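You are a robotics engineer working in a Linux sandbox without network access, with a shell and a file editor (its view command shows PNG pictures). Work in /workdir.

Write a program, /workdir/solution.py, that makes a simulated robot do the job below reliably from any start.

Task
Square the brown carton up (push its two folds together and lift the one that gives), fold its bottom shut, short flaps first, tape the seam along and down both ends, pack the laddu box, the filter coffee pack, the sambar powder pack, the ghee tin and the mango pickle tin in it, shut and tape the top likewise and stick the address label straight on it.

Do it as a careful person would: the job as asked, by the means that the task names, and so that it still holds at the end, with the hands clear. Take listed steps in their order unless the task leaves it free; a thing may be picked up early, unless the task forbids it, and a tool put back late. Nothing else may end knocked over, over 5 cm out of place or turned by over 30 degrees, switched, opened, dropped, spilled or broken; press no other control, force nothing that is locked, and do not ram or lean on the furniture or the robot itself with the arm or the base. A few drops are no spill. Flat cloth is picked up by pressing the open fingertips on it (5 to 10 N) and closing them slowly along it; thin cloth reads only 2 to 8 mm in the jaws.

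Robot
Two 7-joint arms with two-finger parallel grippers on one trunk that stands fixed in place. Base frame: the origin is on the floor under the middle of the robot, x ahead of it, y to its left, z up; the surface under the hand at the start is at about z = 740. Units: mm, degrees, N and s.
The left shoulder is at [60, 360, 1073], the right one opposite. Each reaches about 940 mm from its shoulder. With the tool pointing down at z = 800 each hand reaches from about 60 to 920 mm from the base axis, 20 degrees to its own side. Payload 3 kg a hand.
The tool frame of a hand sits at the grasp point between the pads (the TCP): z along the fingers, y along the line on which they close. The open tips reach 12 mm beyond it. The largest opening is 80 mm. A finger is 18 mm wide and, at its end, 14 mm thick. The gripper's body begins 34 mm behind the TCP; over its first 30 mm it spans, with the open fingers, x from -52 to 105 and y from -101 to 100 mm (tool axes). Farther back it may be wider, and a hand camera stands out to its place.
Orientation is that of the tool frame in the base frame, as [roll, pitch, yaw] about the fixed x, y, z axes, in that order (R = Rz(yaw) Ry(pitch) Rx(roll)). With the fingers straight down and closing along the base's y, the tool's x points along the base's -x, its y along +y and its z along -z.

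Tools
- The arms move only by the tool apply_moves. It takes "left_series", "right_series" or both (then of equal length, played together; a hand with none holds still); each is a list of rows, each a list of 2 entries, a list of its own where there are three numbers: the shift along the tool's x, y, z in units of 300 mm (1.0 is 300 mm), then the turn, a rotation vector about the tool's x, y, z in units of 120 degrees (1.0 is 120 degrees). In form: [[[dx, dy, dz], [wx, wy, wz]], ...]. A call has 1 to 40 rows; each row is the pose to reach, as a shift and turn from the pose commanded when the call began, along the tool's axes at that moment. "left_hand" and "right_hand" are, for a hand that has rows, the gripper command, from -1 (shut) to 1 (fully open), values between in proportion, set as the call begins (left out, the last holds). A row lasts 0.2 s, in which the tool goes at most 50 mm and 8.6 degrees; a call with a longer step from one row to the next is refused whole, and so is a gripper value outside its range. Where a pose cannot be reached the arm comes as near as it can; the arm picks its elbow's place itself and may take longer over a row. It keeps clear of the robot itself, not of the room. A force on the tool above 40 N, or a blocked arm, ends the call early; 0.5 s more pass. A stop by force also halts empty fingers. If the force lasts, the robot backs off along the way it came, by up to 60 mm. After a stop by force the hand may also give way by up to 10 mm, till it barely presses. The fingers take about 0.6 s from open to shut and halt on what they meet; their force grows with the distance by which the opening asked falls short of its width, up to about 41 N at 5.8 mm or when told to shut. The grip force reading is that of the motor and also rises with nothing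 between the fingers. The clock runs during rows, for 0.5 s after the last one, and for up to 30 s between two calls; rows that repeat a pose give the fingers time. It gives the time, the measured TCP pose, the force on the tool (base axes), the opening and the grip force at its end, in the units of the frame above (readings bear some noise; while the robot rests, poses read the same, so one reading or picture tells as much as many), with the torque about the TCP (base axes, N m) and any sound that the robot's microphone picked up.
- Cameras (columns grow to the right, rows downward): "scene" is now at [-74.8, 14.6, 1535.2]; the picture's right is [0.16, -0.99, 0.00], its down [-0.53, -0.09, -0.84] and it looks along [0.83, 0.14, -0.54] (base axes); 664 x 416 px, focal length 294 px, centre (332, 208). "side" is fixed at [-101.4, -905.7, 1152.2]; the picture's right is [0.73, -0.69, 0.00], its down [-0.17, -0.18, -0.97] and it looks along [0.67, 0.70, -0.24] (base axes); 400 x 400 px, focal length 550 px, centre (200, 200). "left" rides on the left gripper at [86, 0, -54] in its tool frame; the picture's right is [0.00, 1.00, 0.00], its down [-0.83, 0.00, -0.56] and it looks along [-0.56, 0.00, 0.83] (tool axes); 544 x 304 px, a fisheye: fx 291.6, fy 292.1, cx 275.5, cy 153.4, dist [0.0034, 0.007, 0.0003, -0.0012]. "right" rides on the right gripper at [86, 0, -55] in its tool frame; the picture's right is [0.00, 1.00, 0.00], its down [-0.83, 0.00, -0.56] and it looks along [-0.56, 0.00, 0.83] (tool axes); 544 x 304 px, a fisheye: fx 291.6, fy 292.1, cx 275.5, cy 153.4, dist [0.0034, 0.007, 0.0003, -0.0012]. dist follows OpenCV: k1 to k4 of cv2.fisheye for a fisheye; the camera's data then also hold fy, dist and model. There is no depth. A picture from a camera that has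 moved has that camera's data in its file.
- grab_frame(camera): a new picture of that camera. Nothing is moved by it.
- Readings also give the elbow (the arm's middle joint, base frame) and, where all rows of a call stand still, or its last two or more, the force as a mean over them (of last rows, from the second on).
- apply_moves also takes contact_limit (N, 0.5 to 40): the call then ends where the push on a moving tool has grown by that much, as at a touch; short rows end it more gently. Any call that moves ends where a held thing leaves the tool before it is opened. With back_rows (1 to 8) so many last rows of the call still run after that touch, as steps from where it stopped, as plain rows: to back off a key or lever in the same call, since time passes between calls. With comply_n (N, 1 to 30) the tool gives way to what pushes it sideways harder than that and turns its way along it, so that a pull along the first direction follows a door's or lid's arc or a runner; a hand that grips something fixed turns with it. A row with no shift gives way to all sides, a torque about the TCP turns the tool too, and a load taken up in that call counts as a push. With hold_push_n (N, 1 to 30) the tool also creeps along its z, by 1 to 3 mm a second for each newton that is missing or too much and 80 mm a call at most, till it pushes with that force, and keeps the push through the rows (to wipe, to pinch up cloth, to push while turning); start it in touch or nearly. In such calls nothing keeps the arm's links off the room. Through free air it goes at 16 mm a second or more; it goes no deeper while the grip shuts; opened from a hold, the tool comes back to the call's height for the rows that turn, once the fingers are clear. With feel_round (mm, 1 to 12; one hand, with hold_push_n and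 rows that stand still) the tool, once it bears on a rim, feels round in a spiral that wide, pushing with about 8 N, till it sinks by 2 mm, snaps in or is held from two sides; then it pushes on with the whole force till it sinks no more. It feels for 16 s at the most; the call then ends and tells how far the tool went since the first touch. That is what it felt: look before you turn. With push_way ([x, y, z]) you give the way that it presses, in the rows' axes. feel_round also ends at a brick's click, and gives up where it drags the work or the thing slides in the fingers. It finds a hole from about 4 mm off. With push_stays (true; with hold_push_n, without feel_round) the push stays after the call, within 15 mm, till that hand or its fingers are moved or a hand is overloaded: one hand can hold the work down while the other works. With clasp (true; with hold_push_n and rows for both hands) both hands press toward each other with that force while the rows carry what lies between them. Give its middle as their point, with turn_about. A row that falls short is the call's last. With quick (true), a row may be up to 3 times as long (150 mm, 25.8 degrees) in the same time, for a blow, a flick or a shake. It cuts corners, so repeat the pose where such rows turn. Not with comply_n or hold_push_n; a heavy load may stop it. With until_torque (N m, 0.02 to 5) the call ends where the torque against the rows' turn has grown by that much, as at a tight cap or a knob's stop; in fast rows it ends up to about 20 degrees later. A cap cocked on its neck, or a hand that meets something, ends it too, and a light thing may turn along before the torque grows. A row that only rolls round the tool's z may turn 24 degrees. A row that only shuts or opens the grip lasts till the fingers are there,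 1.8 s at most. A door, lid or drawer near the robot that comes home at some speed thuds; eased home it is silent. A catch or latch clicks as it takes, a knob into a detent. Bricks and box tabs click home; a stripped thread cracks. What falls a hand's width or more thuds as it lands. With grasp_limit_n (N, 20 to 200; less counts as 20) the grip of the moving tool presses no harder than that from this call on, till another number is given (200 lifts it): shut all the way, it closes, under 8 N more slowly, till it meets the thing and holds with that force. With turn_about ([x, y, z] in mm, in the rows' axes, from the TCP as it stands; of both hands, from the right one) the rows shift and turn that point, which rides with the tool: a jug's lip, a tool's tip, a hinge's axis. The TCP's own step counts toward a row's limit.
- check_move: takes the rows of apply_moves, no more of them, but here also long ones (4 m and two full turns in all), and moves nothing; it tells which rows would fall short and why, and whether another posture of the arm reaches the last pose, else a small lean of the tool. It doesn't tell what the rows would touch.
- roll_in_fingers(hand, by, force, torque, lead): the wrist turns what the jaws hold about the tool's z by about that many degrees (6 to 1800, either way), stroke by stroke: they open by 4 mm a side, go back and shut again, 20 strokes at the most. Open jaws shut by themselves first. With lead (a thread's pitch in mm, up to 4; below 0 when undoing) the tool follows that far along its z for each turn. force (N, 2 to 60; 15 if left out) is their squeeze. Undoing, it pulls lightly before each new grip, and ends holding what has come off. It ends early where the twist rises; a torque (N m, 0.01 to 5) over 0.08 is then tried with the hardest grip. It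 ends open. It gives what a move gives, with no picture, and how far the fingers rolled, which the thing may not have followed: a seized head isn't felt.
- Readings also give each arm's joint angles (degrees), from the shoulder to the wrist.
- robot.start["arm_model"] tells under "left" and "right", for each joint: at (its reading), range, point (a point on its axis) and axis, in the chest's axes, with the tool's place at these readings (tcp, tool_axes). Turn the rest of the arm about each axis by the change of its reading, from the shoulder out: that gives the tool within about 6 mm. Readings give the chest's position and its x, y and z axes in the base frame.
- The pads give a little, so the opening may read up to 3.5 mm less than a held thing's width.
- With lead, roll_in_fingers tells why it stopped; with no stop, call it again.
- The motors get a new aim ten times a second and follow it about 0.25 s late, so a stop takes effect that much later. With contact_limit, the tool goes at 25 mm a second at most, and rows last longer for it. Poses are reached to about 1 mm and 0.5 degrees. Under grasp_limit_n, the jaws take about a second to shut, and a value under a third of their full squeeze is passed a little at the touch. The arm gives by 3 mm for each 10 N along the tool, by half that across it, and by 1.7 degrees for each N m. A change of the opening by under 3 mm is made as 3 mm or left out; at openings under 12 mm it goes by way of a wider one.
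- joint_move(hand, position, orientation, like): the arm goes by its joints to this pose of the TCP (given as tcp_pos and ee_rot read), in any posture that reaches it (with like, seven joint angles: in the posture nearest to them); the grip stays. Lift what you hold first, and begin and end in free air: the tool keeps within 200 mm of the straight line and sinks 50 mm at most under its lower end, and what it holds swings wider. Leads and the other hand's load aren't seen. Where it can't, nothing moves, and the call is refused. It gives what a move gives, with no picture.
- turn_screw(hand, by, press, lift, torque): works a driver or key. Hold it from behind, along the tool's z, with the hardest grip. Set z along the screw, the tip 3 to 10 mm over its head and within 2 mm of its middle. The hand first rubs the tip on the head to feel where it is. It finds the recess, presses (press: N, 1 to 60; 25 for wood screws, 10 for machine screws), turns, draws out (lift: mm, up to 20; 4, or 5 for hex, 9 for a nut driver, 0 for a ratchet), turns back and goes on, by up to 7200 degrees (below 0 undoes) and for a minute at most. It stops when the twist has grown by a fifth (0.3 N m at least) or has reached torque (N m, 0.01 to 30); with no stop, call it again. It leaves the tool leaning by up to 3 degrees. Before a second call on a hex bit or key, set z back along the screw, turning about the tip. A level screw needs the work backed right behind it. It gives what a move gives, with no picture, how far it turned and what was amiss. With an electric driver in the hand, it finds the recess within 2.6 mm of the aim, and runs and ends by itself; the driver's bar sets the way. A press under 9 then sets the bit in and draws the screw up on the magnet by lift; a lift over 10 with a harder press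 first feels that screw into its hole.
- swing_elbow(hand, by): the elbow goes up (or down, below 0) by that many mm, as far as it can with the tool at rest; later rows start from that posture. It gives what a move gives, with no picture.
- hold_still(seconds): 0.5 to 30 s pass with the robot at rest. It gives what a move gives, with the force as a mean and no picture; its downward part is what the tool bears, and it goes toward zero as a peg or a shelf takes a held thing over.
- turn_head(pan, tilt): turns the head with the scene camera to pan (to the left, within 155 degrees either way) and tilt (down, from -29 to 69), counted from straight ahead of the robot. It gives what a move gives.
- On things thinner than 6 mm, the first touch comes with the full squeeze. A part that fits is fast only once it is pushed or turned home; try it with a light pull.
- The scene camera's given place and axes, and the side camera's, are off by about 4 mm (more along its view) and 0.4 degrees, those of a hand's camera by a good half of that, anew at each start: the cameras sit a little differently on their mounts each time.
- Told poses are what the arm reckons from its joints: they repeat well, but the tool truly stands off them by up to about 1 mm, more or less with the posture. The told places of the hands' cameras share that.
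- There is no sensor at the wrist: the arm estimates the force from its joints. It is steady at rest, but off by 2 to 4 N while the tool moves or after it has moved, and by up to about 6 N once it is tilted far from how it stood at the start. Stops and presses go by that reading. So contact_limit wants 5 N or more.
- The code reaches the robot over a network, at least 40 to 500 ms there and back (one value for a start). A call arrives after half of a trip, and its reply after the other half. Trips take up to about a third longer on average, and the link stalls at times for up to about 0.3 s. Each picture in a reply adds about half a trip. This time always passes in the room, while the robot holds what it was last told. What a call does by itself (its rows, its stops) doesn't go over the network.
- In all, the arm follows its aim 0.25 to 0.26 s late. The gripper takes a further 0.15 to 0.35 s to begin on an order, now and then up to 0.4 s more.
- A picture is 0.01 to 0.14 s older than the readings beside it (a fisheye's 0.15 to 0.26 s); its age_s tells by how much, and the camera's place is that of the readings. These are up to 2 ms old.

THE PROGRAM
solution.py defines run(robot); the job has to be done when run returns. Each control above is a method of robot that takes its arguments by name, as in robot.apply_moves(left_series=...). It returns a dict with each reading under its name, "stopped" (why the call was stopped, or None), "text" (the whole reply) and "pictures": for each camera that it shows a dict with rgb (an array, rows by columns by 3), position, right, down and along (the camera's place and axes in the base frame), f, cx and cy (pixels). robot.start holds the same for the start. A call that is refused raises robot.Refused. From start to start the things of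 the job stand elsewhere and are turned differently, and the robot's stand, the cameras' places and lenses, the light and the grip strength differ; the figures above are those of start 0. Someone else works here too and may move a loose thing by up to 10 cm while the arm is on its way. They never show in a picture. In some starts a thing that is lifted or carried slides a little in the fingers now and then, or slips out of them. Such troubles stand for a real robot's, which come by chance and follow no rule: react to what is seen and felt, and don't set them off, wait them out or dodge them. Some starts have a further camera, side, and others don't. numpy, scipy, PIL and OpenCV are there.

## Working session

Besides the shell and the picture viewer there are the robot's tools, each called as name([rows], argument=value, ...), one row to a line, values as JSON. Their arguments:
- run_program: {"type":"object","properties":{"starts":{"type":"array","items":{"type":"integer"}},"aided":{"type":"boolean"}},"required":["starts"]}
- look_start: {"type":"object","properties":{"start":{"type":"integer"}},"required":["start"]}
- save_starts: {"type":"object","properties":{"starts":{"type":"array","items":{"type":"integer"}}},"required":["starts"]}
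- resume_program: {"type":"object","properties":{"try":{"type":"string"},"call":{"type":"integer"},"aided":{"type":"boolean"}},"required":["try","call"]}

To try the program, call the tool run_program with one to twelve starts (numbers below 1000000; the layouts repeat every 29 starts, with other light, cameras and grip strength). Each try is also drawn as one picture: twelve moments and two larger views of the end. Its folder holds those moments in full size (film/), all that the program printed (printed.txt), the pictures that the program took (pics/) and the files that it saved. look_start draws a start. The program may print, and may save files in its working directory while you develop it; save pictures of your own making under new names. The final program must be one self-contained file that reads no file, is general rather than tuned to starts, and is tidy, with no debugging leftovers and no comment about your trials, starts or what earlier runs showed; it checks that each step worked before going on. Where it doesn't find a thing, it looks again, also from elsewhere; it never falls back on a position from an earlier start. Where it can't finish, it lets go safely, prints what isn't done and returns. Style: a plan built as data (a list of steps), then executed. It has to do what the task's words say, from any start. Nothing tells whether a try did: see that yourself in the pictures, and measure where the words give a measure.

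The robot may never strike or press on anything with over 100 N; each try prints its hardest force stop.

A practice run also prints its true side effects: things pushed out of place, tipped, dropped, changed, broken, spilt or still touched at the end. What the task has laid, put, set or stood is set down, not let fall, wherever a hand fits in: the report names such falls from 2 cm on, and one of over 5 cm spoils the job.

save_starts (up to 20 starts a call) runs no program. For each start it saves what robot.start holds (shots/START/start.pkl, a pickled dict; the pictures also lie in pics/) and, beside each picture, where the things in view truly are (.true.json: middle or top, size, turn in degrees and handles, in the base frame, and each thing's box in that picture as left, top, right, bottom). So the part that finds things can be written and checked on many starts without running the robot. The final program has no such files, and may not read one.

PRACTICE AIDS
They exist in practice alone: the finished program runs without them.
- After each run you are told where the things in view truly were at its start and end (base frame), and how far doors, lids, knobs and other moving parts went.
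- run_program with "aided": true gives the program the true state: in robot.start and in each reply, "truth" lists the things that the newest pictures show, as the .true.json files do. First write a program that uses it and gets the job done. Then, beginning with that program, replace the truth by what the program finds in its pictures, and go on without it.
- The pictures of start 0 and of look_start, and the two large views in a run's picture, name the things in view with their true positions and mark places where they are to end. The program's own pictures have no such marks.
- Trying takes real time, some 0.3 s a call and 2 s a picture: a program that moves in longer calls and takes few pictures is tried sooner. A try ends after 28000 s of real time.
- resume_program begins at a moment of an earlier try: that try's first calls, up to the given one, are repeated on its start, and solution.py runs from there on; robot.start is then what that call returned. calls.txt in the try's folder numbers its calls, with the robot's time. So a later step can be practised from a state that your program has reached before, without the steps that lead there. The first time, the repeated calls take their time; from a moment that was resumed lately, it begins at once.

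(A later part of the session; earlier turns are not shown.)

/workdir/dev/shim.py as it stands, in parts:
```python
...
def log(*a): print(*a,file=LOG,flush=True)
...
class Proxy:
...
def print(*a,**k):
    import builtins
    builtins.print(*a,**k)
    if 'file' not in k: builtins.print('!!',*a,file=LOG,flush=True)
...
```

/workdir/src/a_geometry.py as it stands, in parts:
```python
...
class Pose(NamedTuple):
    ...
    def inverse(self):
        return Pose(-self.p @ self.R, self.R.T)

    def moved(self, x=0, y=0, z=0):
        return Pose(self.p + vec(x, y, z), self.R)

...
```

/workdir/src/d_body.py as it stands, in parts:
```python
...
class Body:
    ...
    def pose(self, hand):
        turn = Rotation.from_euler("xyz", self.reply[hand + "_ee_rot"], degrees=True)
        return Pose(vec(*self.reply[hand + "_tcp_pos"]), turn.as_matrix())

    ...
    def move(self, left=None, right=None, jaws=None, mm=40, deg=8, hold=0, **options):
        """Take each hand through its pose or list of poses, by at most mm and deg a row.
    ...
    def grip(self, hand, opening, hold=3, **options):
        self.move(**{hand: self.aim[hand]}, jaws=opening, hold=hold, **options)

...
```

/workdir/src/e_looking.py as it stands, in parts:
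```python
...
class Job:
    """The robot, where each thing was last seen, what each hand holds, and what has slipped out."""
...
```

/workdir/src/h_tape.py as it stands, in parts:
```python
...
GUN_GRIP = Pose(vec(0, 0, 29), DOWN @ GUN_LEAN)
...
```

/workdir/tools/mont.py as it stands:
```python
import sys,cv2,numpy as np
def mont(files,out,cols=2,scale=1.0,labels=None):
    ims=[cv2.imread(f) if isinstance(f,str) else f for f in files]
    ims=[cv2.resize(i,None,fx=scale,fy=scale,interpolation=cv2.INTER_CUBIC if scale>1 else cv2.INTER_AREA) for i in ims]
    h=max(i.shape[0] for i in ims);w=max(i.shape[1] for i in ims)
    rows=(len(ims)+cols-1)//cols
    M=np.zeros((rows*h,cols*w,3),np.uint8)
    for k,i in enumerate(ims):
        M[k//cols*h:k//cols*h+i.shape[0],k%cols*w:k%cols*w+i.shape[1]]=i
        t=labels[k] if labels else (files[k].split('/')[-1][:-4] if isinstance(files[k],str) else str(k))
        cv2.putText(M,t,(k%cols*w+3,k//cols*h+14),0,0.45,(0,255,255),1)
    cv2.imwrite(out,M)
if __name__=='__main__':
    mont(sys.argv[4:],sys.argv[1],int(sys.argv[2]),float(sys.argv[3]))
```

```bash
cd /workdir && ls runs/075_start30/pics | head -20; ls runs/075_start30/*.png; sed -n '/=== tape the bottom/,/=== turn/p' runs/075_start32/log.txt | cut -c1-200 | head -40; python3 tools/mont.py /tmp/m.png 2 1.2 runs/075_start30/p015_scene.png runs/075_start30/p016_side.png
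```

```text
000_left.json
000_left.png
000_right.json
000_right.png
000_scene.json
000_scene.png
000_side.json
000_side.png
005_left.json
005_left.png
006_right.json
006_right.png
011_left.json
011_left.png
012_right.json
012_right.png
015_left.json
015_left.png
016_right.json
016_right.png
runs/075_start30/film.png
runs/075_start30/p004_left.png
runs/075_start30/p005_right.png
runs/075_start30/p009_left.png
runs/075_start30/p010_right.png
runs/075_start30/p012_left.png
runs/075_start30/p013_right.png
runs/075_start30/p015_scene.png
runs/075_start30/p016_side.png
runs/075_start30/p024_left.png
runs/075_start30/p025_right.png
runs/075_start30/p027_scene.png
runs/075_start30/p028_side.png
runs/075_start30/p036_left.png
runs/075_start30/p037_right.png
runs/075_start30/p039_scene.png
runs/075_start30/p040_side.png
runs/075_start30/p047_scene.png
runs/075_start30/p048_side.png
=== tape the bottom @78 t=183 real=182
#79 (lF[0,5,20]) R[621,-242,1118] | C[581,-186,866]-5  
   see UPTURNED_SHUT [657,-189] -5.4  m0.96 s0.76 err[-1.2  3.7] -0.4 
#81 (lF[0,4,20]) R[684,-482,972] | C[581,-186,866]-5  
   see TAPE_GUN [713,-491] 2.7  m0.90 s0.96  
#83 (lF[0,4,19]) R[701,-491,805] w50.2 | C[581,-186,866]-5  
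#84 (lF[0,5,20]) R[701,-491,775] | C[581,-186,866]-5  
#85 (lF[0,4,20]) R[721,-490,770] | C[581,-186,866]-5  red[750,-471,769]3 
#86 (lF[0,4,19]) R[722,-489,770] w22.0 g24 | C[581,-186,866]-5  
#87 (lF[-1,0,9]) R[722,-489,863] e[0,1,-106]/0 q[-16,32,5,113,7,18,-21] | C[582,-186,866]-5 bbf=81 fbf=84 red[749,-488,769]21 stopped in row 5 (right hand): the held thing left the tool; the commanded
!! Trouble in 'tape the bottom': the arm stopped: stopped in row 5 (right hand): the held thing left the tool; the commanded pose is now the measured one
#90 (lF[-1,0,8]) R[722,-489,863] w0.0 g18 | C[582,-186,866]-5 bbf=81 fbf=84 
#91 L[667,-130,939] F[-1,0,8] w79.7 | C[582,-186,866]-5 bbf=81 fbf=84 
#92 L[667,-130,1045] e[0,0,-5]/0 | C[584,-186,866]-4 bbf=52 fbf=52 lbf=87 rbf=87 
#93 R[722,-489,862] w14.0 | C[584,-186,866]-4 bbf=52 fbf=52 lbf=87 rbf=87 
#94 R[721,-489,1050] | C[584,-186,866]-4 bbf=52 fbf=52 lbf=87 rbf=87 
#95 Jl [15,4,8,101,-1,74,23] 
#96 Jr [-6,-4,8,111,1,72,2] 
#97 L[618,-60,1106] R[619,-317,1106] | C[584,-186,866]-4 bbf=52 fbf=52 lbf=87 rbf=87 
   see UPTURNED_SHUT [661,-191] -4.6  m0.84 s1.00 err[0.5 0.2] -0.6 
#100 L[665,-140,1011] w79.9 R[600,-340,1150] w79.9 | C[584,-186,866]-4 bbf=52 fbf=52 lbf=87 rbf=87 
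#101 L[667,-140,934] e[2,1,12]/0 F[-2,3,19] q[15,48,29,79,8,42,-68] | C[584,-186,866]-4  
#102 (lF[-1,3,19]) R[623,-252,1119] | C[584,-186,866]-4  
   see UPTURNED_SHUT [660,-190] -4.7  m0.98 s0.72 err[-0.9  1.4] -0.7 
#104 (lF[-1,2,19]) R[684,-482,971] | C[585,-186,866]-4  
   see TAPE_GUN [722,-517] 21.2  m0.88 s1.00  MOVED 28
#106 (lF[0,2,19]) R[710,-521,804] w50.0 | C[585,-186,866]-4  
#107 (lF[-1,2,19]) R[710,-521,774] | C[585,-186,866]-4  
#108 (lF[-1,3,20]) R[730,-514,769] | C[585,-186,866]-4  red[752,-487,769]21 
#109 (lF[-1,3,19]) R[730,-514,769] w22.0 g24 | C[585,-186,866]-4  
#110 (lF[-1,3,20]) R[729,-514,969] F[0,-1,-5] | C[585,-186,866]-4  red[752,-487,969]21 
#111 (lF[-1,2,19]) R[680,-420,1081] F[-2,-1,-4] | C[585,-186,866]-4  red[710,-413,1063]-8t50 
#112 (lF[-2,3,20]) R[644,-377,1128] F[0,-3,-5] | C[585,-186,866]-4  red[642,-397,1099]-98t90 
#113 (lF[-1,2,19]) R[647,-347,1047] F[1,-2,-4] | C[585,-186,866]-4  red[645,-367,1018]-97t90 
#114 (lF[-1,3,19]) R[649,-326,1046] F[-1,-8,-3] | C[585,-186,866]-4  red[647,-347,1018]-97t90  heard: rip
#115 (lF[-2,3,20]) R[649,-325,1066] F[0,-6,-4] | C[585,-186,866]-4  red[647,-347,1038]-98t90  heard: rip
#116 (lF[-1,2,19]) R[654,-269,1106] e[0,-1,5]/0 F[1,-5,8] | C[584,-186,866]-4  red[651,-288,1076]-96t90  heard: rrrip
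#117 L[664,-138,956] (rF[-1,-3,8]) | C[584,-186,866]-4  
#118 L[599,480,1150] | C[584,-186,866]-4  
#119 R[672,-43,1074] F[0,-4,2] | C[584,-186,866]-4  red[668,-77,1065]-95t90  heard: rrrrrrip
```

View /tmp/m.png

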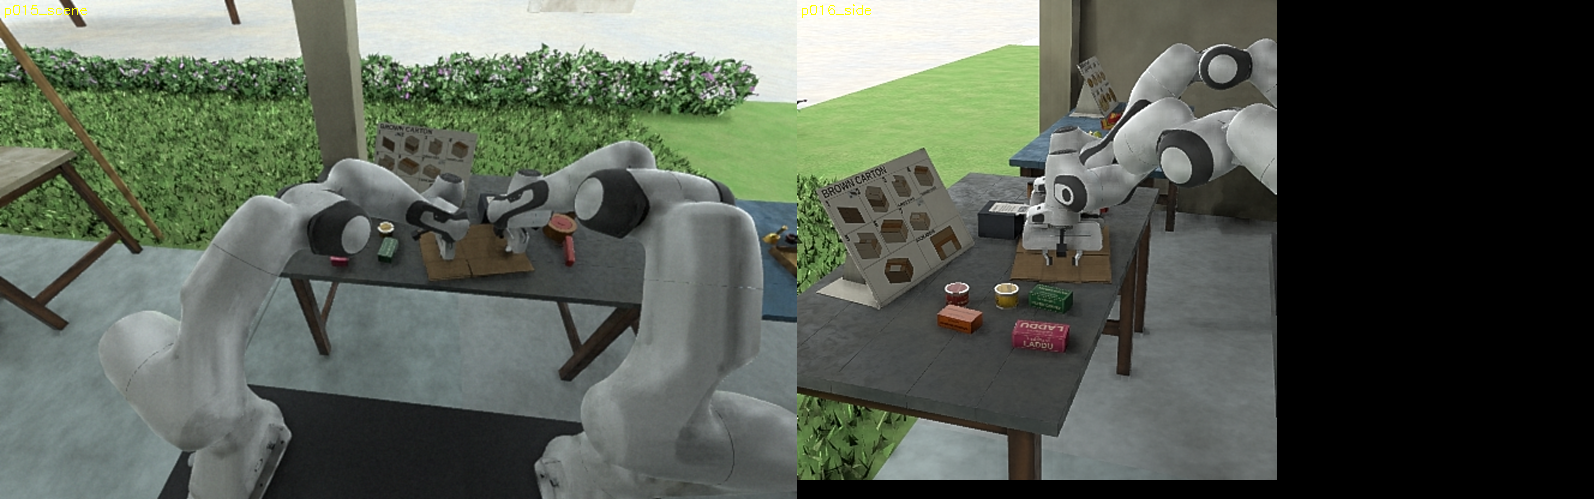

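```bash
cd /workdir && cat mk.sh; cat dev/exp.py | head -30; sed -n '205,212p' runs/075_start33/calls.txt | cut -c1-160;  sed -n '107,112p' runs/075_start32/calls.txt | cut -c1-160; ls runs/075_start33/pics | grep -E '^2(0[5-9]|1[0-2])' 
```

```text
#!/bin/bash
# mk.sh [experiment] : solution.py = src + shim + runner or experiment
cd /workdir; cat src/[a-z]_*.py dev/shim.py dev/${1:-runner}.py > solution.py; python3 -m py_compile solution.py
def rows_for(body,hand,way,mm=90,deg=20):
    o=body.aim[hand]; pts=[o]+way; rows=[]
    for a,b in zip(pts,pts[1:]):
        g=a.gap(b); n=max(1,int(np.ceil(max(g[0]/mm,g[1]/deg))))
        rows+=[a.towards(b,(i+1)/n) for i in range(n)]
    return [[(o.local(r.p)/300).tolist(),(turn_between(o.R,r.R)/120).tolist()] for r in rows]
def run(robot):
    job,cfg,first=begin(robot); body=job.body; body.go_home(); body.move(left=ASIDE,jaws=0)
    global log
    _log=log; shown=0
    for x,y,yaw in [(660,-200,-14),(660,-185,-14),(660,-170,-14),(660,-200,-6),(660,-185,-6),(660,-170,-6),(660,-200,2),(660,-185,2),(680,-190,-14),(640,-190,-14),(680,-190,-6),(640,-190,-6)]:
        rim=spot(x,y,yaw).moved(z=UPTURNED_RIM); log=lambda *a:None
        try:
            body.move(right=GUN_WAYPOINT); roll(body,rim,(-170,36,85),(-60,12,85),(20,9,55),(105,9,45),(134,12,35),(134,-8,16))
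            s=f'{x},{y},{yaw}: q{ii(body.reply["right_joint angles"])} '
            for bx,by in [(0,78),(0,58),(0,38),(0,18),(25,58),(-25,58),(25,78)]:
                brace=Pose(rim.at(vec(bx,by,6)),BRACING)
                way=[Pose(vec(560,400,1230),BRACING),Pose(vec(600,30,1200),BRACING),brace.moved(z=90),brace.moved(z=60),brace.moved(z=28),brace]
                r=body.robot.check_move(left_series=rows_for(body,'left',way,45,20))
                t=r['text'] if isinstance(r,dict) else str(r)
                if shown<2 and (shown==0 or 'short' in t): _log(t[:700]); shown+=1
                s+=f' ({bx},{by})'+('ok' if 'short' not in t else 'NO')
            _log(s)
            roll(body,rim,(140,0,40),(180,0,85),(230,170,85),(-200,170,85))
        except Trouble as e: _log(x,y,yaw,'T',e); body.go_home('right')
205 459.5 s apply_moves
206 459.6 s grab_frame
207 460.9 s apply_moves
208 462.5 s apply_moves
209 465.2 s apply_moves
210 467.8 s apply_moves
211 469.8 s apply_moves
212 469.8 s grab_frame
107 242.2 s apply_moves
108 245.6 s apply_moves
109 248.1 s apply_moves
110 250.9 s apply_moves
111 253.8 s apply_moves
112 259.8 s apply_moves
205_left.json
205_left.png
206_right.json
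206_right.png
210_left.json
210_left.png
211_right.json
211_right.png
```

```bash
cd /workdir && cat > dev/exp.py <<'E'
def run(robot):
    job=Job(Proxy(robot)); JOB[0]=job; body=job.body
    def grab(): body.robot.grab_frame(camera='right')
    grab(); P=body.pose('right'); G=P@GUN_GRIP.inverse()
    body.move(right=P.moved(z=150),mm=20); log(list(body.reply['pictures'])); grab()
    body.move(right=P.moved(z=1),mm=10); body.grip('right',50)
    for d in (12,30):
        Q=G@GUN_GRIP.moved(x=-d); body.move(right=Q,mm=5); body.grip('right',0,hold=5); grab(); body.grip('right',50)
E
./mk.sh exp
```

```text
(no output)
```

resume_program(try="075_start32", call=109, aided=true)

```text
start 32: the program ran to its end; ended at 271 s after 13 calls; force stops 0; side effects: parcel back bottom is still touched; parcel front bottom is still touched; picture: runs/076_start32/film.png
truly, at the start (base frame, mm): brown carton middle [735.0, -113.0, 742.0], turned -123.0 degrees; laddu box middle [655.0, 303.0, 757.0], turned 23.0 degrees; brown carton inside top [698.0, -88.0, 818.0], turned -123.0 degrees; filter coffee pack middle [652.0, 180.0, 758.0], turned -22.0 degrees; sambar powder pack middle [797.0, 273.0, 755.0], turned -3.0 degrees; ghee tin middle [795.0, 98.0, 760.0], turned -91.0 degrees; mango pickle tin middle [866.0, 195.0, 760.0], turned -87.0 degrees; address label middle [897.0, -261.0, 815.0], turned -88.0 degrees; brown carton right bottom flap middle [563.0, -221.0, 744.0], turned to -0.0 degrees (shut 90.0, open 0.0); brown carton back bottom flap middle [579.0, -190.0, 751.0], turned to 0.0 degrees (shut 90.0, open 0.0); brown carton back wall middle [653.0, -238.0, 751.0], turned to 178.0 degrees (shut 90.0, open 0.0); brown carton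 back top flap middle [727.0, -287.0, 751.0], turned to 0.0 degrees (shut 90.0, open 0.0); brown carton front bottom flap middle [661.0, -64.0, 742.0], turned to 0.0 degrees (shut 90.0, open 0.0); brown carton left bottom flap middle [683.0, -37.0, 748.0], turned to 0.0 degrees (shut 90.0, open 0.0); brown carton left wall middle [754.0, -83.0, 748.0], turned to 2.0 degrees (shut 90.0, open 0.0); brown carton front top flap middle [809.0, -161.0, 742.0], turned to 0.0 degrees (shut 90.0, open 0.0)
truly, at the end (base frame, mm): brown carton middle [585.0, -186.0, 866.0], turned -94.0 degrees; laddu box middle [655.0, 303.0, 757.0], turned 23.0 degrees; brown carton inside top [661.0, -192.0, 911.0], turned -94.0 degrees; filter coffee pack middle [652.0, 180.0, 758.0], turned -22.0 degrees; sambar powder pack middle [797.0, 273.0, 755.0], turned -3.0 degrees; ghee tin middle [795.0, 98.0, 760.0], turned -91.0 degrees; mango pickle tin middle [866.0, 195.0, 760.0], turned -87.0 degrees; address label middle [897.0, -261.0, 815.0], turned -88.0 degrees; brown carton left bottom flap middle [667.0, -118.0, 913.0], turned to 90.0 degrees (shut 90.0, open 0.0); brown carton back bottom flap middle [700.0, -195.0, 917.0], turned to 90.2 degrees (shut 90.0, open 0.0); brown carton front bottom flap middle [623.0, -189.0, 917.0], turned to 90.3 degrees (shut 90.0, open 0.0); red tape gun middle [751.0, -487.0, 769.0], turned 21.0 degrees; brown carton left wall middle [670.0, -80.0, 866.0], turned to 89.9 degrees (shut 90.0, open 0.0); brown carton back wall middle [738.0, -198.0, 866.0], turned to 90.1 degrees (shut 90.0, open 0.0); brown carton right bottom flap middle [655.0, -265.0, 913.0], turned to 90.0 degrees (shut 90.0, open 0.0); brown carton left top flap middle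 [670.0, -80.0, 782.0], turned to 0.0 degrees (shut 90.0, open 0.0)
truly, parts that move: brown carton right bottom flap turns from 90 (shut) to 0 (open) degrees: -0 at the start, -0.1 to 112 on the way, 90 at the end; brown carton back bottom flap turns from 90 (shut) to 0 (open) degrees: 0 at the start, 0 to 90.3 on the way, 90.2 at the end; brown carton back wall turns from 90 (shut) to 0 (open) degrees: 178 at the start, 45 to 178 on the way, 90.1 at the end; brown carton back top flap turns from 90 (shut) to 0 (open) degrees: 0 at the start, -0.7 to 9.9 on the way, 1.9 at the end; brown carton front bottom flap turns from 90 (shut) to 0 (open) degrees: 0 at the start, 0 to 90.3 on the way, 90.3 at the end; brown carton left bottom flap turns from 90 (shut) to 0 (open) degrees: 0 at the start, 0 to 118.2 on the way, 90 at the end; brown carton left wall turns from 90 (shut) to 0 (open) degrees: 2 at the start, 2 to 135 on the way, 89.9 at the end; brown carton front top flap turns from 90 (shut) to 0 (open) degrees: 0 at the start, 0 to 5.2 on the way, 1.3 at the end
```

```bash
cd /workdir && cut -c1-150 runs/076_start32/log.txt; python3 tools/mont.py /tmp/m.png 2 1 runs/076_start32/p0*_right.png
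```

```text
#2 (lF[-1,3,19]) R[729,-515,919] F[0,-1,-5] | C[585,-186,866]-4  
[]
#4 (lF[-1,2,19]) R[730,-514,770] | C[585,-186,866]-4  red[753,-486,771]21t1 
#5 (lF[-1,2,19]) R[730,-515,770] w50.0 | C[585,-186,866]-4  red[752,-486,769]21 
#6 (lF[-1,2,19]) R[718,-519,769] | C[585,-186,866]-4  
#7 (lF[0,2,19]) R[718,-519,770] F[-2,-1,4] w22.0 g24 | C[585,-186,866]-4  
#9 (lF[-1,2,19]) R[719,-518,769] w50.0 | C[585,-186,866]-4  
#10 (lF[-1,2,19]) R[702,-525,769] | C[585,-186,866]-4  
#11 (lF[-1,2,19]) R[702,-525,769] w22.0 g24 | C[585,-186,866]-4  
#13 (lF[-1,3,19]) R[702,-525,769] w50.0 | C[585,-186,866]-4  
```

View /tmp/m.png

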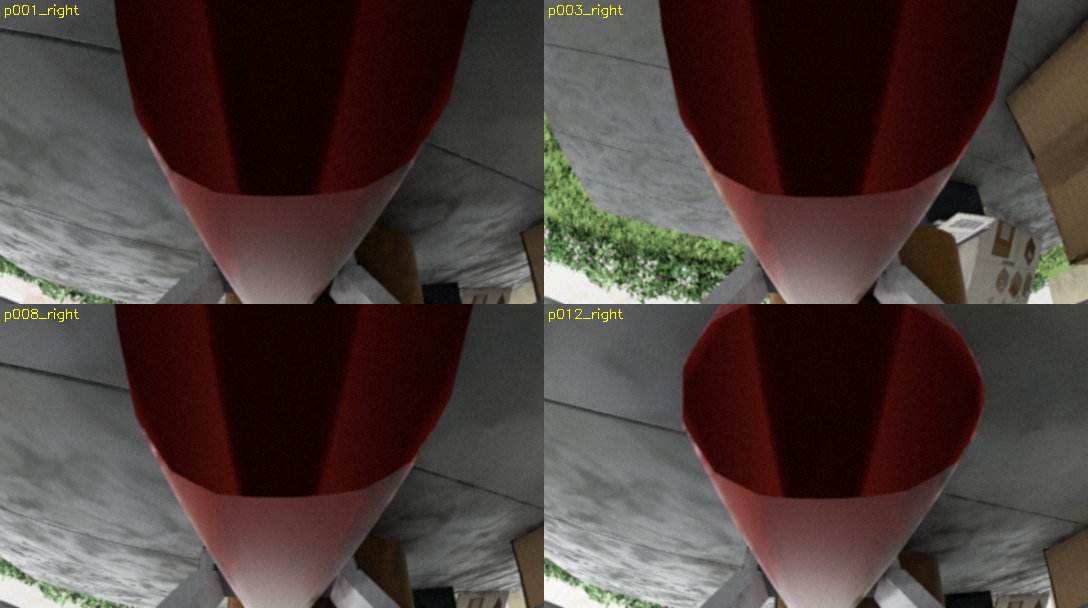

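```bash
cd /workdir && cat > /tmp/g2.py <<'E'
import glob,re,numpy as np
for R in sorted(glob.glob('/workdir/runs/07[45]*')):
    L=open(R+'/log.txt').read().splitlines(); s=R[-7:]+' '; sec=''
    for l in L:
        if l.startswith('==='): sec=l; s+=' |' if 'tape the' in l or 'pack' in l else ''
        g=re.search(r'red\[(.*?)\]',l); h=re.search(r'R\[(.*?)\]',l)
        if g and h and 'tape the' in sec and 'rip' in l or (g and h and ',96' in g[1]):
            d=np.array(eval(g[1]))-np.array(eval(h[1])); s+=f' {np.linalg.norm(d):.0f}'
        g=re.search(r'(lad|fil|sam|ghe|man)\[(.*?)\]',l); h=re.search(r'L\[(.*?)\]',l)
        if g and h and 'pack' in sec and eval(g[2])[2]>780:
            d=np.array(eval(g[2]))-np.array(eval(h[1])); s+=f' {d[2]:.0f}'
    print(s)
E
python3 /tmp/g2.py
```

```text
start31  | 35 36 35 36 35 35 36 35 | -15 -14 -13 | -15 -15 -15 | -12 -11 -12 -21 | -17 -17 -17 -25 | -17 -17 -16 -27 | 36 36 36 36 37 36 37 37 37
start35  | 39 40 40 41 43
start36  | 40 41 41 42 45
start37  | 36 36 36 36 35 36 36 36 36 | -15 -13 -14 | -16 -19 -18 | -18 -19 | -17 -16 -16 -25 | -18 -17 -17 -28 | 36 36 36 37 36 36 37 36
start39 
start40 
start43  | 41 41 41 43 44
_start9  | 39 39 39 41 43
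start30 
start32  | 35 35 36 36 35 35 36 36 35 | -15 -14 -14 | -15 -14 | -12 -12 -12 -20 | -17 -17 -17 -24 | -17 -17 -17 -27 | 36 35 36 35 35 35 36 35 35
start33  | 36 36 35 35 35 36 36 36 35 | -18 3 5 | -15 -14 -15 -15 -15 -14 -14 -15 -15 -15 -14 -14 -15 -15 -15 -14 -15
start34  | 35 35 35 35 35 35 35 36 36 | -14 -13 -13 | -15 -14 -14 | -12 -11 -12 | -17 -17 -17 | -17 -16 -17 | 35 35 35 35 35 35 35 36 35
start35  | 35 39 39 39 39 38 38 38 | -15 -15 | -16 -15 | -12 -11 -11 -20 | -17 -17 -17 -24 | -17 -17 -16 -27 | 34 36 36 35 35 35 35 35 35
start39  | 35 35 35 36 35 35 36 36 35 | -14 -14 | -15 -14 -15 | -12 -13 -13 -22 | -17 -17 -17 -25 | -17 -17 -17 -27 | 34 35 35 34 34 35 34 35 35
start40  | 34 35 34 34 35 35 36 35 35 | -14 -14 -14 | -14 -14 -14 | -12 -12 -11 -20 | -17 -17 -17 -25 | -18 -17 -17 -27 | 35 34 35 34 35 34 35 35 34
start42  | 34 34 34 34 35 35 35 35 | -16 -14 -14 | -15 -15 | -13 -13 -12 -12 -12 | -17 -17 -17 | -17 -17 -16 -26 | 33 35 35 34 35 35 35 35 34
start43  | 35 35 36 35 36 35 36 36 36 | -14 -13 -13 | -15 -14 -14 | -12 -12 -12 -21 | -17 -16 -16 -24 | -17 -17 -17 -27 | 35 35 35 35 35 35 35 35 35
start44  | 34 34 34 34 35 34 35 35 34 | -14 -14 -13 | -15 -14 -14 | -13 -12 -12 | -17 -16 -17 | -17 -17 -17 | 35 34 34 34 34 35 34 34 35
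```

```bash
cd /workdir && sed -n '/=== tape the bottom/,/=== turn/p' runs/075_start35/log.txt | cut -c1-160 | sed -n '9,34p'; sed -n '/=== tape the bottom/,/=== turn/p' runs/075_start39/log.txt | cut -c1-160 | sed -n '10,32p'
```

```text
#86 (lF[4,4,18]) R[718,-566,778] e[7,-2,9]/3 F[-1,-2,5] w22.0 g38 | C[583,-189,866]-4  red[744,-544,769]11t1 
#87 (lF[3,4,19]) R[707,-564,976] e[-3,0,7]/3 F[-1,-1,-4] | C[583,-189,866]-4  red[733,-542,968]11t1 
#88 (lF[3,4,19]) R[672,-419,1084] e[-8,1,4]/3 | C[583,-189,866]-4  red[700,-420,1062]-11t50 
#89 (lF[3,5,20]) R[636,-372,1129] e[-10,3,2]/3 F[-4,-3,-2] | C[583,-189,866]-4  red[646,-393,1102]-47t96 
#90 (lF[4,4,19]) R[642,-344,1048] e[-7,1,1]/3 F[-5,-4,-3] | C[583,-189,866]-4  red[651,-365,1021]-47t96 
#91 (lF[4,4,19]) R[644,-324,1048] e[-6,-3,1]/4 F[-4,-10,-1] q[84,-10,-79,137,-156,34,-35] | C[583,-189,866]-4  red[654,-347,1021]-58t96 
#92 (lF[3,4,19]) R[644,-323,1067] e[-6,-1,0]/4 F[-4,-9,-3] q[78,-14,-73,137,-153,33,-41] | C[583,-189,866]-4  red[653,-345,1040]-60t96 
#93 (lF[3,4,19]) R[642,-340,1048] e[-7,1,1]/3 F[-4,-3,-2] | C[583,-189,866]-4  red[652,-361,1020]-47t96 
#94 (lF[3,4,19]) R[644,-320,1048] e[-5,-2,1]/4 F[-5,-10,-2] q[85,-10,-79,137,-155,35,-36] | C[583,-189,866]-4  red[654,-343,1021]-63t96 
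#95 (lF[3,5,19]) R[643,-319,1067] e[-7,-2,0]/4 F[-5,-8,-3] q[78,-14,-73,137,-152,33,-42] | C[583,-189,866]-4  red[653,-343,1040]-64t96 
#96 (lF[3,4,19]) R[643,-339,1048] e[-6,1,1]/3 F[-5,-2,-2] | C[583,-189,866]-4  red[652,-360,1020]-49t95 
#97 (lF[3,4,19]) R[645,-315,1047] e[-5,-2,0]/5 F[-5,-11,-1] q[86,-10,-80,137,-154,35,-36] | C[583,-189,866]-4  red[655,-339,1020]-68t95 
#98 (lF[3,4,19]) R[644,-315,1067] e[-6,-2,0]/4 F[-5,-9,-4] q[79,-14,-74,137,-152,34,-42] | C[583,-189,866]-4  red[653,-339,1040]-69t95 
#99 (lF[2,4,20]) R[642,-338,1048] e[-6,2,1]/3 F[-3,-3,-3] | C[583,-189,866]-4  red[652,-360,1018]-51t95 
#100 (lF[3,4,19]) R[645,-312,1048] e[-5,-3,1]/4 F[-4,-11,-2] q[87,-10,-81,137,-154,35,-37] | C[583,-189,866]-4  red[654,-337,1019]-72t95 
#101 (lF[3,5,19]) R[644,-311,1067] e[-6,-2,0]/4 F[-5,-9,-2] q[80,-14,-74,137,-151,34,-43] | C[583,-189,866]-4  red[653,-336,1039]-73t95  heard: rip
#102 (lF[3,4,18]) R[645,-264,1108] e[-8,2,7]/4 F[-5,-6,18] | C[583,-189,866]-4  red[655,-285,1077]-50t95  heard: rrrip
#103 L[661,-136,955] (rF[-3,-5,18]) | C[584,-189,866]-4  
#104 L[600,480,1150] (rF[-4,-4,17]) | C[584,-189,866]-4  red[655,-285,1076]-46t96 
#105 R[662,-38,1074] e[-6,2,1]/4 F[-5,-4,5] | C[585,-189,866]-4  red[669,-75,1065]-87t95  heard: rrrrrip
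#106 R[664,18,1071] e[-7,2,0]/4 F[-4,-3,6] | C[585,-189,866]-4  red[672,-19,1063]-88t95  heard: rrip
#107 R[675,104,984] e[-1,1,-4]/3 F[-5,-2,-4] | C[587,-193,866]-3  red[682,66,993]-91t94 
#108 L[662,-124,950] F[4,-2,0] w0.0 g29 R[676,103,984] e[-1,0,-3]/3 F[-4,-2,-3] w22.0 g37 | C[587,-193,866]-3  
#109 L[663,-124,931] e[1,0,9]/0 F[1,2,15] R[675,103,985] e[-1,1,-3]/3 F[-4,-2,-3] | C[588,-193,866]-3  
#110 (lF[2,0,14]) R[673,89,986] e[-3,4,-2]/3 F[-4,4,-4] | C[588,-193,866]-3  red[680,52,994]-90t94  heard: rip
#111 (lF[2,0,15]) R[674,89,966] e[-2,4,-2]/3 F[-6,4,-1] | C[588,-194,866]-3  red[680,52,973]-90t94  heard: rip
#87 (lF[2,2,19]) R[767,-546,976] e[0,1,7]/1 F[0,2,-5] | C[577,-189,866]-5  red[788,-519,968]23t1 
#88 (lF[3,2,19]) R[680,-417,1084] e[0,3,4]/1 | C[577,-189,866]-5  red[708,-416,1062]-8t51 
#89 (lF[3,2,18]) R[636,-376,1131] e[0,3,3]/1 F[-1,-1,-6] | C[577,-189,866]-5  red[643,-397,1104]-95t90 
#90 (lF[3,3,20]) R[639,-347,1049] e[0,2,3]/1 F[1,-1,-6] | C[577,-189,866]-5  red[646,-368,1022]-95t90 
#91 (lF[3,3,19]) R[641,-326,1048] e[1,-2,1]/3 F[0,-7,-6] | C[577,-189,866]-5  red[648,-349,1022]-96t90  heard: rip
#92 (lF[3,4,19]) R[641,-326,1068] e[1,-1,1]/3 F[0,-6,-7] | C[577,-189,866]-5  red[648,-348,1042]-96t90  heard: rip
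#93 (lF[3,2,19]) R[644,-266,1104] e[-1,2,3]/1 | C[577,-189,866]-5  red[651,-287,1076]-92t90  heard: rrip
#94 L[655,-139,955] | C[578,-189,866]-5  
#95 L[600,481,1150] | C[579,-189,866]-5  
#96 R[662,-42,1072] e[-1,2,-2]/3 F[0,-3,4] | C[580,-189,866]-5  red[667,-76,1065]-94t90  heard: rrrrrrip
#97 R[666,14,1069] e[-1,1,-2]/3 | C[580,-189,866]-5  red[671,-20,1062]-94t90  heard: rrip
#98 R[673,100,982] e[0,1,-6]/1 F[-1,-2,-4] | C[581,-192,866]-5  red[679,67,992]-94t90 
#99 L[656,-127,950] w0.0 g35 R[673,100,982] e[-1,1,-6]/1 F[-1,-1,-4] w22.1 g45 | C[581,-192,866]-5  
#100 L[657,-127,931] e[1,0,9]/0 F[0,0,14] R[673,100,982] e[-1,1,-6]/1 F[-1,-1,-5] | C[582,-192,866]-5  
#101 (lF[0,0,14]) R[670,84,983] e[-2,3,-5]/1 F[-1,2,-6] | C[582,-192,866]-5  red[676,50,992]-94t90  heard: rip
#102 (lF[0,0,14]) R[670,84,962] e[-2,2,-5]/1 F[-1,3,-6] | C[582,-192,866]-5  red[676,50,972]-94t90  heard: rip
#103 (lF[0,1,14]) R[672,100,945] e[-1,0,-6]/1 F[-1,-1,-6] | C[582,-192,866]-5  red[678,67,955]-94t90  heard: rip
#104 L[560,401,1229] | C[581,-192,866]-5  
#105 R[666,22,1043] e[-1,2,-4]/1 F[1,-1,-7] | C[581,-192,866]-5  red[673,1,1016]-96t90  heard: snap
#106 R[634,-403,1264] e[0,5,4]/1 F[-1,0,-6] | C[581,-192,866]-5  red[641,-424,1237]-96t90 
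#107 R[761,-552,802] e[2,-3,8]/1 | C[581,-192,866]-5  red[782,-525,794]23t1 
#108 R[760,-553,777] e[1,-3,11]/1 | C[581,-192,866]-5  red[781,-526,769]23t1 stopped in row 7 (right hand): the force on the tool changed by as much as was aske
#109 R[760,-553,777] w49.9 | C[581,-192,866]-5  red[782,-526,769]23 
```

```bash
cd /workdir && for s in 35 39 40 43 44 34 42 33; do echo "-- $s"; grep -A5 'see TAPE_GUN' runs/075_start$s/log.txt | grep -E 'R\[[0-9]+,-[0-9]+,(7[67][0-9]|9[67][0-9])\]' | sed 's/(lF[^)]*)//; s/C\[[^ ]* //' | cut -c1-200; done
```

```text
-- 35
#85  R[717,-567,777] e[7,-3,8]/3 |  red[743,-542,769]10 
#86  R[718,-566,778] e[7,-2,9]/3 F[-1,-2,5] w22.0 g38 |  red[744,-544,769]11t1 
#87  R[707,-564,976] e[-3,0,7]/3 F[-1,-1,-4] |  red[733,-542,968]11t1 
#284  R[696,-570,774] |  
#285  R[717,-565,770] |  red[744,-545,769]10 
#286  R[717,-565,769] w22.0 g38 |  
#287  R[717,-565,969] |  red[743,-543,969]11 
-- 39
#85  R[768,-549,776] e[1,-3,7]/1 |  
#86  R[768,-549,777] e[1,-3,8]/1 w22.1 g45 |  red[789,-522,769]23t1 
#87  R[767,-546,976] e[0,1,7]/1 F[0,2,-5] |  red[788,-519,968]23t1 
#275  R[742,-559,774] |  
#276  R[762,-550,769] |  
#277  R[762,-550,769] w22.1 g45 |  
#278  R[762,-550,969] F[0,0,-6] |  red[782,-522,969]23 
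-- 40
#84  R[721,-535,775] |  
#85  R[741,-535,770] |  red[771,-515,769]-1 
#86  R[742,-535,770] w22.0 g35 |  red[772,-518,769]0 
#87  R[741,-535,969] F[0,-1,-5] |  red[771,-518,968]0 
#275  R[717,-538,775] |  
#276  R[738,-538,770] |  red[767,-518,769]0 
#277  R[738,-538,770] w22.0 g36 |  
#278  R[738,-538,969] F[2,0,-6] |  red[768,-520,968]0 
-- 43
#84  R[794,-486,775] | lw=88 
#85  R[815,-491,770] | lw=88 red[848,-484,769]-17 
#86  R[815,-492,770] w21.8 g38 | lw=88 
#87  R[814,-492,969] F[3,0,-5] | lw=88 red[848,-484,968]-16 
#290  R[791,-482,774] | lw=88 
#291  R[811,-488,770] | lw=88 
#292  R[812,-488,769] w21.8 g38 | lw=88 red[845,-480,769]-16 
#293  R[811,-488,969] F[1,0,-6] | lw=88 red[845,-479,968]-16 
-- 44
#84  R[704,-524,774] | lw=87 
#85  R[724,-521,769] | lw=87 red[750,-495,769]10 
#86  R[724,-521,769] w22.1 g38 | lw=87 red[750,-499,769]10 
#87  R[724,-521,970] F[1,1,-4] | lw=87 red[750,-499,969]10 
#275  R[703,-529,774] | lw=88 
#276  R[723,-526,769] F[-2,2,3] | lw=88 red[748,-500,769]10 
#277  R[724,-525,770] w22.1 g38 | lw=88 red[750,-503,769]11 
#278  R[723,-526,969] F[-2,1,-6] | lw=88 red[749,-503,968]11 
-- 34
#104  R[722,-481,775] |  
#105  R[743,-483,769] F[-3,-2,6] |  
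#106  R[743,-484,770] w22.0 g36 |  red[776,-470,769]-7 
#107  R[743,-484,970] |  red[775,-470,969]-7 
#295  R[717,-483,774] |  
#296  R[737,-485,769] |  
#297  R[738,-486,769] w22.0 g36 |  red[770,-472,769]-7 
#298  R[738,-486,969] |  red[770,-472,969]-7 
-- 42
#155  R[705,-755,773] | lw=88 
#156  R[726,-751,769] | lw=88 red[752,-727,769]9 
#157  R[726,-751,769] w22.1 g28 | lw=88 red[753,-730,769]10 
#158  R[726,-751,969] F[-1,0,-5] | lw=88 red[752,-730,970]10 
#378  R[702,-758,774] | lw=88 
#379  R[723,-753,770] | lw=88 red[748,-730,769]9 
#380  R[723,-753,769] w22.1 g28 | lw=88 
#381  R[723,-754,968] F[0,0,-5] | lw=88 red[749,-733,968]10 
-- 33
#136  R[799,-623,775] |  
#137  R[820,-617,769] |  
#138  R[820,-617,769] w21.8 g23 |  
#139  R[819,-618,968] |  red[844,-592,968]16 
```

```bash
cd /workdir && for s in 35 39; do echo "-- $s"; grep -m1 -B3 -A4 'see TAPE_GUN' runs/075_start$s/log.txt | sed 's/C\[[^ ]* //' | cut -c1-400; done; sed -n '83,87p' runs/075_start35/calls.txt
```

```text
-- 35
#79 (lF[2,4,19]) R[613,-237,1116] e[-9,3,-2]/3 |  
   see UPTURNED_SHUT [658,-188] -3.6  m0.96 s0.76 err[-2.1  6.3] 0.4 
#81 (lF[4,4,18]) R[668,-560,977] e[-3,1,5]/3 |  
   see TAPE_GUN [701,-566] 10.9  m0.92 s0.97  
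#83 (lF[3,4,19]) R[696,-570,810] e[6,-2,6]/3 w49.7 |  
#84 (lF[3,4,18]) R[697,-570,781] e[8,-2,7]/3 |  
#85 (lF[3,4,19]) R[717,-567,777] e[7,-3,8]/3 |  red[743,-542,769]10 
#86 (lF[4,4,18]) R[718,-566,778] e[7,-2,9]/3 F[-1,-2,5] w22.0 g38 |  red[744,-544,769]11t1 
-- 39
#79 (lF[4,1,18]) R[618,-239,1119] |  
   see UPTURNED_SHUT [651,-191] -4.4  m0.97 s0.77 err[-3.1  4.3] 0.6 
#81 (lF[3,2,19]) R[730,-551,979] e[1,1,7]/1 |  
   see TAPE_GUN [759,-550] 22.5  m0.91 s0.98  
#83 (lF[3,1,18]) R[749,-556,811] e[1,-2,7]/1 w49.9 |  
#84 (lF[2,2,19]) R[749,-556,781] e[1,-2,7]/1 |  
#85 (lF[2,2,19]) R[768,-549,776] e[1,-3,7]/1 |  
#86 (lF[3,1,18]) R[768,-549,777] e[1,-3,8]/1 w22.1 g45 |  red[789,-522,769]23t1 
83 197.5 s apply_moves
84 199.6 s apply_moves
85 202.3 s apply_moves
86 204.8 s apply_moves
87 207.7 s apply_moves
```

```bash
cd /workdir && for s in 35 39; do echo "-- $s"; sed -n '/=== fold the bottom/,/=== tape/p' runs/075_start$s/log.txt | sed 's/C\[[^ ]* //' | cut -c1-330 | tail -19; done
```

```text
-- 35
#61 R[729,-290,976] F[-5,-2,2] |  
#62 R[729,-290,976] F[-4,-3,2] w3.3 g38 |  
#63 R[668,-286,941] e[1,-1,6]/2 F[-2,-5,18] | bbf=67 ftf=3 
#64 L[744,-90,984] (rF[-5,-5,17]) | bbf=67 lbf=88 rbf=88 
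#65 L[743,-90,949] e[-1,0,5]/1 F[-1,0,10] (rF[-4,-5,18]) | bbf=67 lbf=88 rbf=88 
#66 (lF[1,0,8]) R[666,-285,942] e[0,0,7]/2 F[-6,-2,8] w9.0 | bbf=67 lbf=88 rbf=88 
#67 R[664,-315,937] F[-5,-1,3] | bbf=71 rbf=88 
#68 L[744,-90,934] F[1,1,7] R[704,-324,977] F[-5,-2,3] | bbf=88 
#69 R[572,-328,976] F[-4,-1,2] w70.0 | bbf=88 
#70 R[575,-279,976] F[-6,-3,3] | bbf=88 
#71 R[575,-278,976] F[-7,-1,3] w3.3 g39 | lw=88 
#72 R[640,-285,941] e[1,-2,6]/2 F[-5,-2,15] | fbf=67 
#73 L[674,-129,1000] (rF[-4,-2,15]) | bbf=52 fbf=67 lbf=88 
#74 L[673,-129,950] F[1,0,5] (rF[-4,-2,14]) | bbf=66 fbf=67 
#75 R[640,-284,942] e[2,-1,7]/3 F[-3,-2,6] w8.8 | bbf=65 fbf=64 lbf=88 rbf=88  right hand out of reach, approached as far as the arm can: row 1 (row 1: the arm can't take that pose from this posture; short by 0.0 mm and 3.0 degrees)
#76 R[635,-314,937] e[0,-1,0]/3 F[-5,-1,2] | bbf=65 fbf=66 
#77 L[667,-128,934] e[3,2,12]/1 F[3,4,20] q[14,46,28,81,10,41,-69] |  
#78 (lF[3,5,18]) R[588,-337,1148] e[-12,3,-2]/3 |  
=== tape the bottom @78 t=188 real=187
-- 39
#61 R[725,-291,975] |  
#62 R[725,-292,976] w3.3 g45 |  
#63 R[664,-288,941] e[2,-1,6]/3 F[1,-2,15] | bbf=66 ftf=4 
#64 L[740,-91,984] (rF[-1,-3,12]) | bbf=66 lbf=88 
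#65 L[740,-92,950] e[-1,0,5]/1 F[1,1,11] (rF[-1,-2,11]) | bbf=66 lbf=88 
#66 (lF[2,0,11]) R[663,-288,942] e[0,-1,7]/3 w9.0 | bbf=67 lbf=88  right hand out of reach, approached as far as the arm can: row 1 (row 1: the arm can't take that pose from this posture; short by 0.0 mm and 3.0 degrees)
#67 R[661,-317,938] e[0,0,0]/3 | bbf=72 lbf=88 
#68 L[742,-92,934] e[1,0,3]/0 F[2,0,6] R[703,-324,976] e[3,1,-1]/3 | bbf=87 btf=3 
#69 R[571,-328,981] e[3,1,5]/3 w70.3 | bbf=88 
#70 R[574,-279,980] e[3,0,4]/3 | bbf=88 
#71 R[574,-279,980] e[2,0,5]/3 w3.3 g45 | bbf=88 fbf=3 lw=88 
#72 R[636,-286,942] e[2,-1,7]/1 F[-1,-2,13] | fbf=68 
#73 L[670,-130,1000] (rF[-2,0,13]) | bbf=52 fbf=68 lbf=88 
#74 L[670,-130,951] e[0,0,3]/0 (rF[-2,0,11]) | bbf=63 fbf=68 lbf=88 
#75 R[636,-285,943] e[2,-1,8]/1 w9.8 | bbf=63 fbf=65 lbf=88 rbf=88  right hand out of reach, approached as far as the arm can: row 1 (row 1: the arm can't take that pose from this posture; short by 0.0 mm and 3.0 degrees)
#76 R[632,-314,939] | bbf=63 fbf=67 lbf=88 rbf=88 
#77 L[664,-129,934] e[3,2,11]/0 F[5,2,17] q[14,46,28,82,10,41,-70] |  
#78 (lF[5,1,17]) R[600,-336,1153] e[0,4,3]/1 |  
=== tape the bottom @78 t=166 real=169
```

```bash
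cd /workdir && cat > dev/exp.py <<'E'
def run(robot):
    job=Job(Proxy(robot)); JOB[0]=job; body=job.body
    r=body.robot
    def show(t,x): log(t,x['right_tcp_pos'],x['right_ee_rot'],[l for l in x['text'].split('\n') if not l.startswith(('left_','right_','clock','chest','truth','head'))],[k for k in x if not k.startswith(('left','right'))])
    show('start',robot.start)
    z=[[0,0,0],[0,0,0]]
    show('grip',r.apply_moves(right_series=[z]*4,right_hand=-0.75))
    show('back',r.apply_moves(right_series=[[[0,0,-k/30],[0,0,0]] for k in (1,2,3,4)]))
    show('rest',r.apply_moves(right_series=[z]*2))
E
./mk.sh exp; sed -n '73,77p' runs/075_start35/calls.txt; grep -h -o "out of reach.*" runs/07[0-5]*/log.txt | sed 's/row [0-9]*/row/g; s/[0-9.]* mm/N mm/' | cut -c1-150 | sort | uniq -c | sort -rn | head
```

```text
73 170.1 s apply_moves
74 173.6 s apply_moves
75 176.7 s apply_moves
76 178.4 s apply_moves
77 181.3 s apply_moves
     56 out of reach, approached as far as the arm can: row (row: joint 7 at its end (1 is at the shoulder); short by N mm and 6.0 degrees)
     42 out of reach, approached as far as the arm can: row (row: joint 7 at its end (1 is at the shoulder); short by N mm and 0.0 degrees)
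      5 out of reach, approached as far as the arm can: row (row: the arm is stretched; short by N mm and 0.0 degrees)
      4 out of reach, approached as far as the arm can: row (row: the arm would meet the other arm; short by N mm and 0.0 degrees)
      3 out of reach, approached as far as the arm can: row (row: the arm is stretched; short by N mm and 1.0 degrees)
      3 out of reach, approached as far as the arm can: row (row: the arm can't take that pose from this posture; short by N mm and 3.0 degrees)
      2 out of reach, approached as far as the arm can: row (row: joint 7 at its end (1 is at the shoulder); short by N mm and 1.0 degrees)
      1 out of reach, approached as far as the arm can: row (row: the arm would meet the other arm; short by N mm and 8.0 degrees) the left wrist leant on som
      1 out of reach, approached as far as the arm can: row (row: the arm would meet the other arm; short by N mm and 7.0 degrees)
      1 out of reach, approached as far as the arm can: row (row: the arm would meet the other arm; short by N mm and 3.0 degrees)
```

resume_program(try="075_start35", call=74, aided=true)

```text
start 35: the program ran to its end; ended at 180 s after 3 calls; force stops 0; side effects: parcel back bottom is still touched; parcel front bottom is still touched; picture: runs/077_start35/film.png
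truly, at the start (base frame, mm): laddu box middle [612.0, 271.0, 757.0], turned 4.0 degrees; brown carton inside top [656.0, -46.0, 818.0], turned -105.0 degrees; filter coffee pack middle [630.0, 131.0, 758.0], turned 6.0 degrees; sambar powder pack middle [757.0, 293.0, 755.0], turned -29.0 degrees; ghee tin middle [782.0, 161.0, 760.0], turned -59.0 degrees; mango pickle tin middle [879.0, 143.0, 760.0], turned -126.0 degrees; address label middle [959.0, -299.0, 815.0], turned -104.0 degrees; brown carton back wall middle [659.0, -203.0, 751.0], turned to 178.0 degrees (shut 90.0, open 0.0); brown carton right bottom flap middle [568.0, -214.0, 744.0], turned to -0.0 degrees (shut 90.0, open 0.0); brown carton back bottom flap middle [574.0, -179.0, 751.0], turned to 0.0 degrees (shut 90.0, open 0.0); brown carton back top flap middle [745.0, -226.0, 751.0], turned to 0.0 degrees (shut 90.0, open 0.0); brown carton front bottom flap middle [613.0, -34.0, 742.0], turned to 0.0 degrees (shut 90.0, open 0.0); brown carton front top flap middle [785.0, -82.0, 742.0], turned to 0.0 degrees (shut 90.0, open 0.0); brown carton left wall middle [708.0, -24.0, 748.0], turned to 2.0 degrees (shut 90.0, open 0.0); brown carton left bottom flap middle [627.0, -2.0, 748.0], turned to 0.0 degrees (shut 90.0, open 0.0); brown carton left top flap middle [790.0, -47.0, 748.0], turned to 0.0 degrees (shut 90.0, open 0.0)
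truly, at the end (base frame, mm): brown carton middle [592.0, -195.0, 866.0], turned -93.0 degrees; laddu box middle [612.0, 271.0, 757.0], turned 4.0 degrees; brown carton inside top [668.0, -199.0, 911.0], turned -93.0 degrees; filter coffee pack middle [630.0, 131.0, 758.0], turned 6.0 degrees; sambar powder pack middle [757.0, 293.0, 755.0], turned -29.0 degrees; ghee tin middle [782.0, 161.0, 760.0], turned -59.0 degrees; mango pickle tin middle [879.0, 143.0, 760.0], turned -126.0 degrees; address label middle [959.0, -299.0, 815.0], turned -104.0 degrees; brown carton left bottom flap middle [674.0, -123.0, 914.0], turned to 89.0 degrees (shut 90.0, open 0.0); brown carton right bottom flap middle [663.0, -270.0, 914.0], turned to 89.0 degrees (shut 90.0, open 0.0); brown carton right wall middle [663.0, -308.0, 866.0], turned to 92.0 degrees (shut 90.0, open 0.0); brown carton back bottom flap middle [711.0, -196.0, 933.0], turned to 65.4 degrees (shut 90.0, open 0.0); brown carton front bottom flap middle [627.0, -197.0, 932.0], turned to 66.3 degrees (shut 90.0, open 0.0); brown carton left wall middle [674.0, -85.0, 866.0], turned to 91.9 degrees (shut 90.0, open 0.0); brown carton back wall middle [745.0, -198.0, 866.0], turned to 88.1 degrees (shut 90.0, open 0.0); brown carton right top flap middle [663.0, -308.0, 781.0], turned to 0.0 degrees (shut 90.0, open 0.0)
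truly, parts that move: brown carton back wall turns from 90 (shut) to 0 (open) degrees: 178 at the start, 45 to 178 on the way, 88.1 at the end; brown carton right bottom flap turns from 90 (shut) to 0 (open) degrees: -0 at the start, -0 to 111.4 on the way, 89 at the end; brown carton back bottom flap turns from 90 (shut) to 0 (open) degrees: 0 at the start, 0 to 90 on the way, 65.4 at the end; brown carton back top flap turns from 90 (shut) to 0 (open) degrees: 0 at the start, -1 to 10.4 on the way, 4.7 at the end; brown carton front bottom flap turns from 90 (shut) to 0 (open) degrees: 0 at the start, 0 to 67 on the way, 66.3 at the end; brown carton front top flap turns from 90 (shut) to 0 (open) degrees: 0 at the start, 0 to 4.4 on the way, 0.7 at the end; brown carton left wall turns from 90 (shut) to 0 (open) degrees: 2 at the start, 2 to 135 on the way, 91.9 at the end; brown carton left bottom flap turns from 90 (shut) to 0 (open) degrees: 0 at the start, 0 to 119.1 on the way, 89 at the end
```

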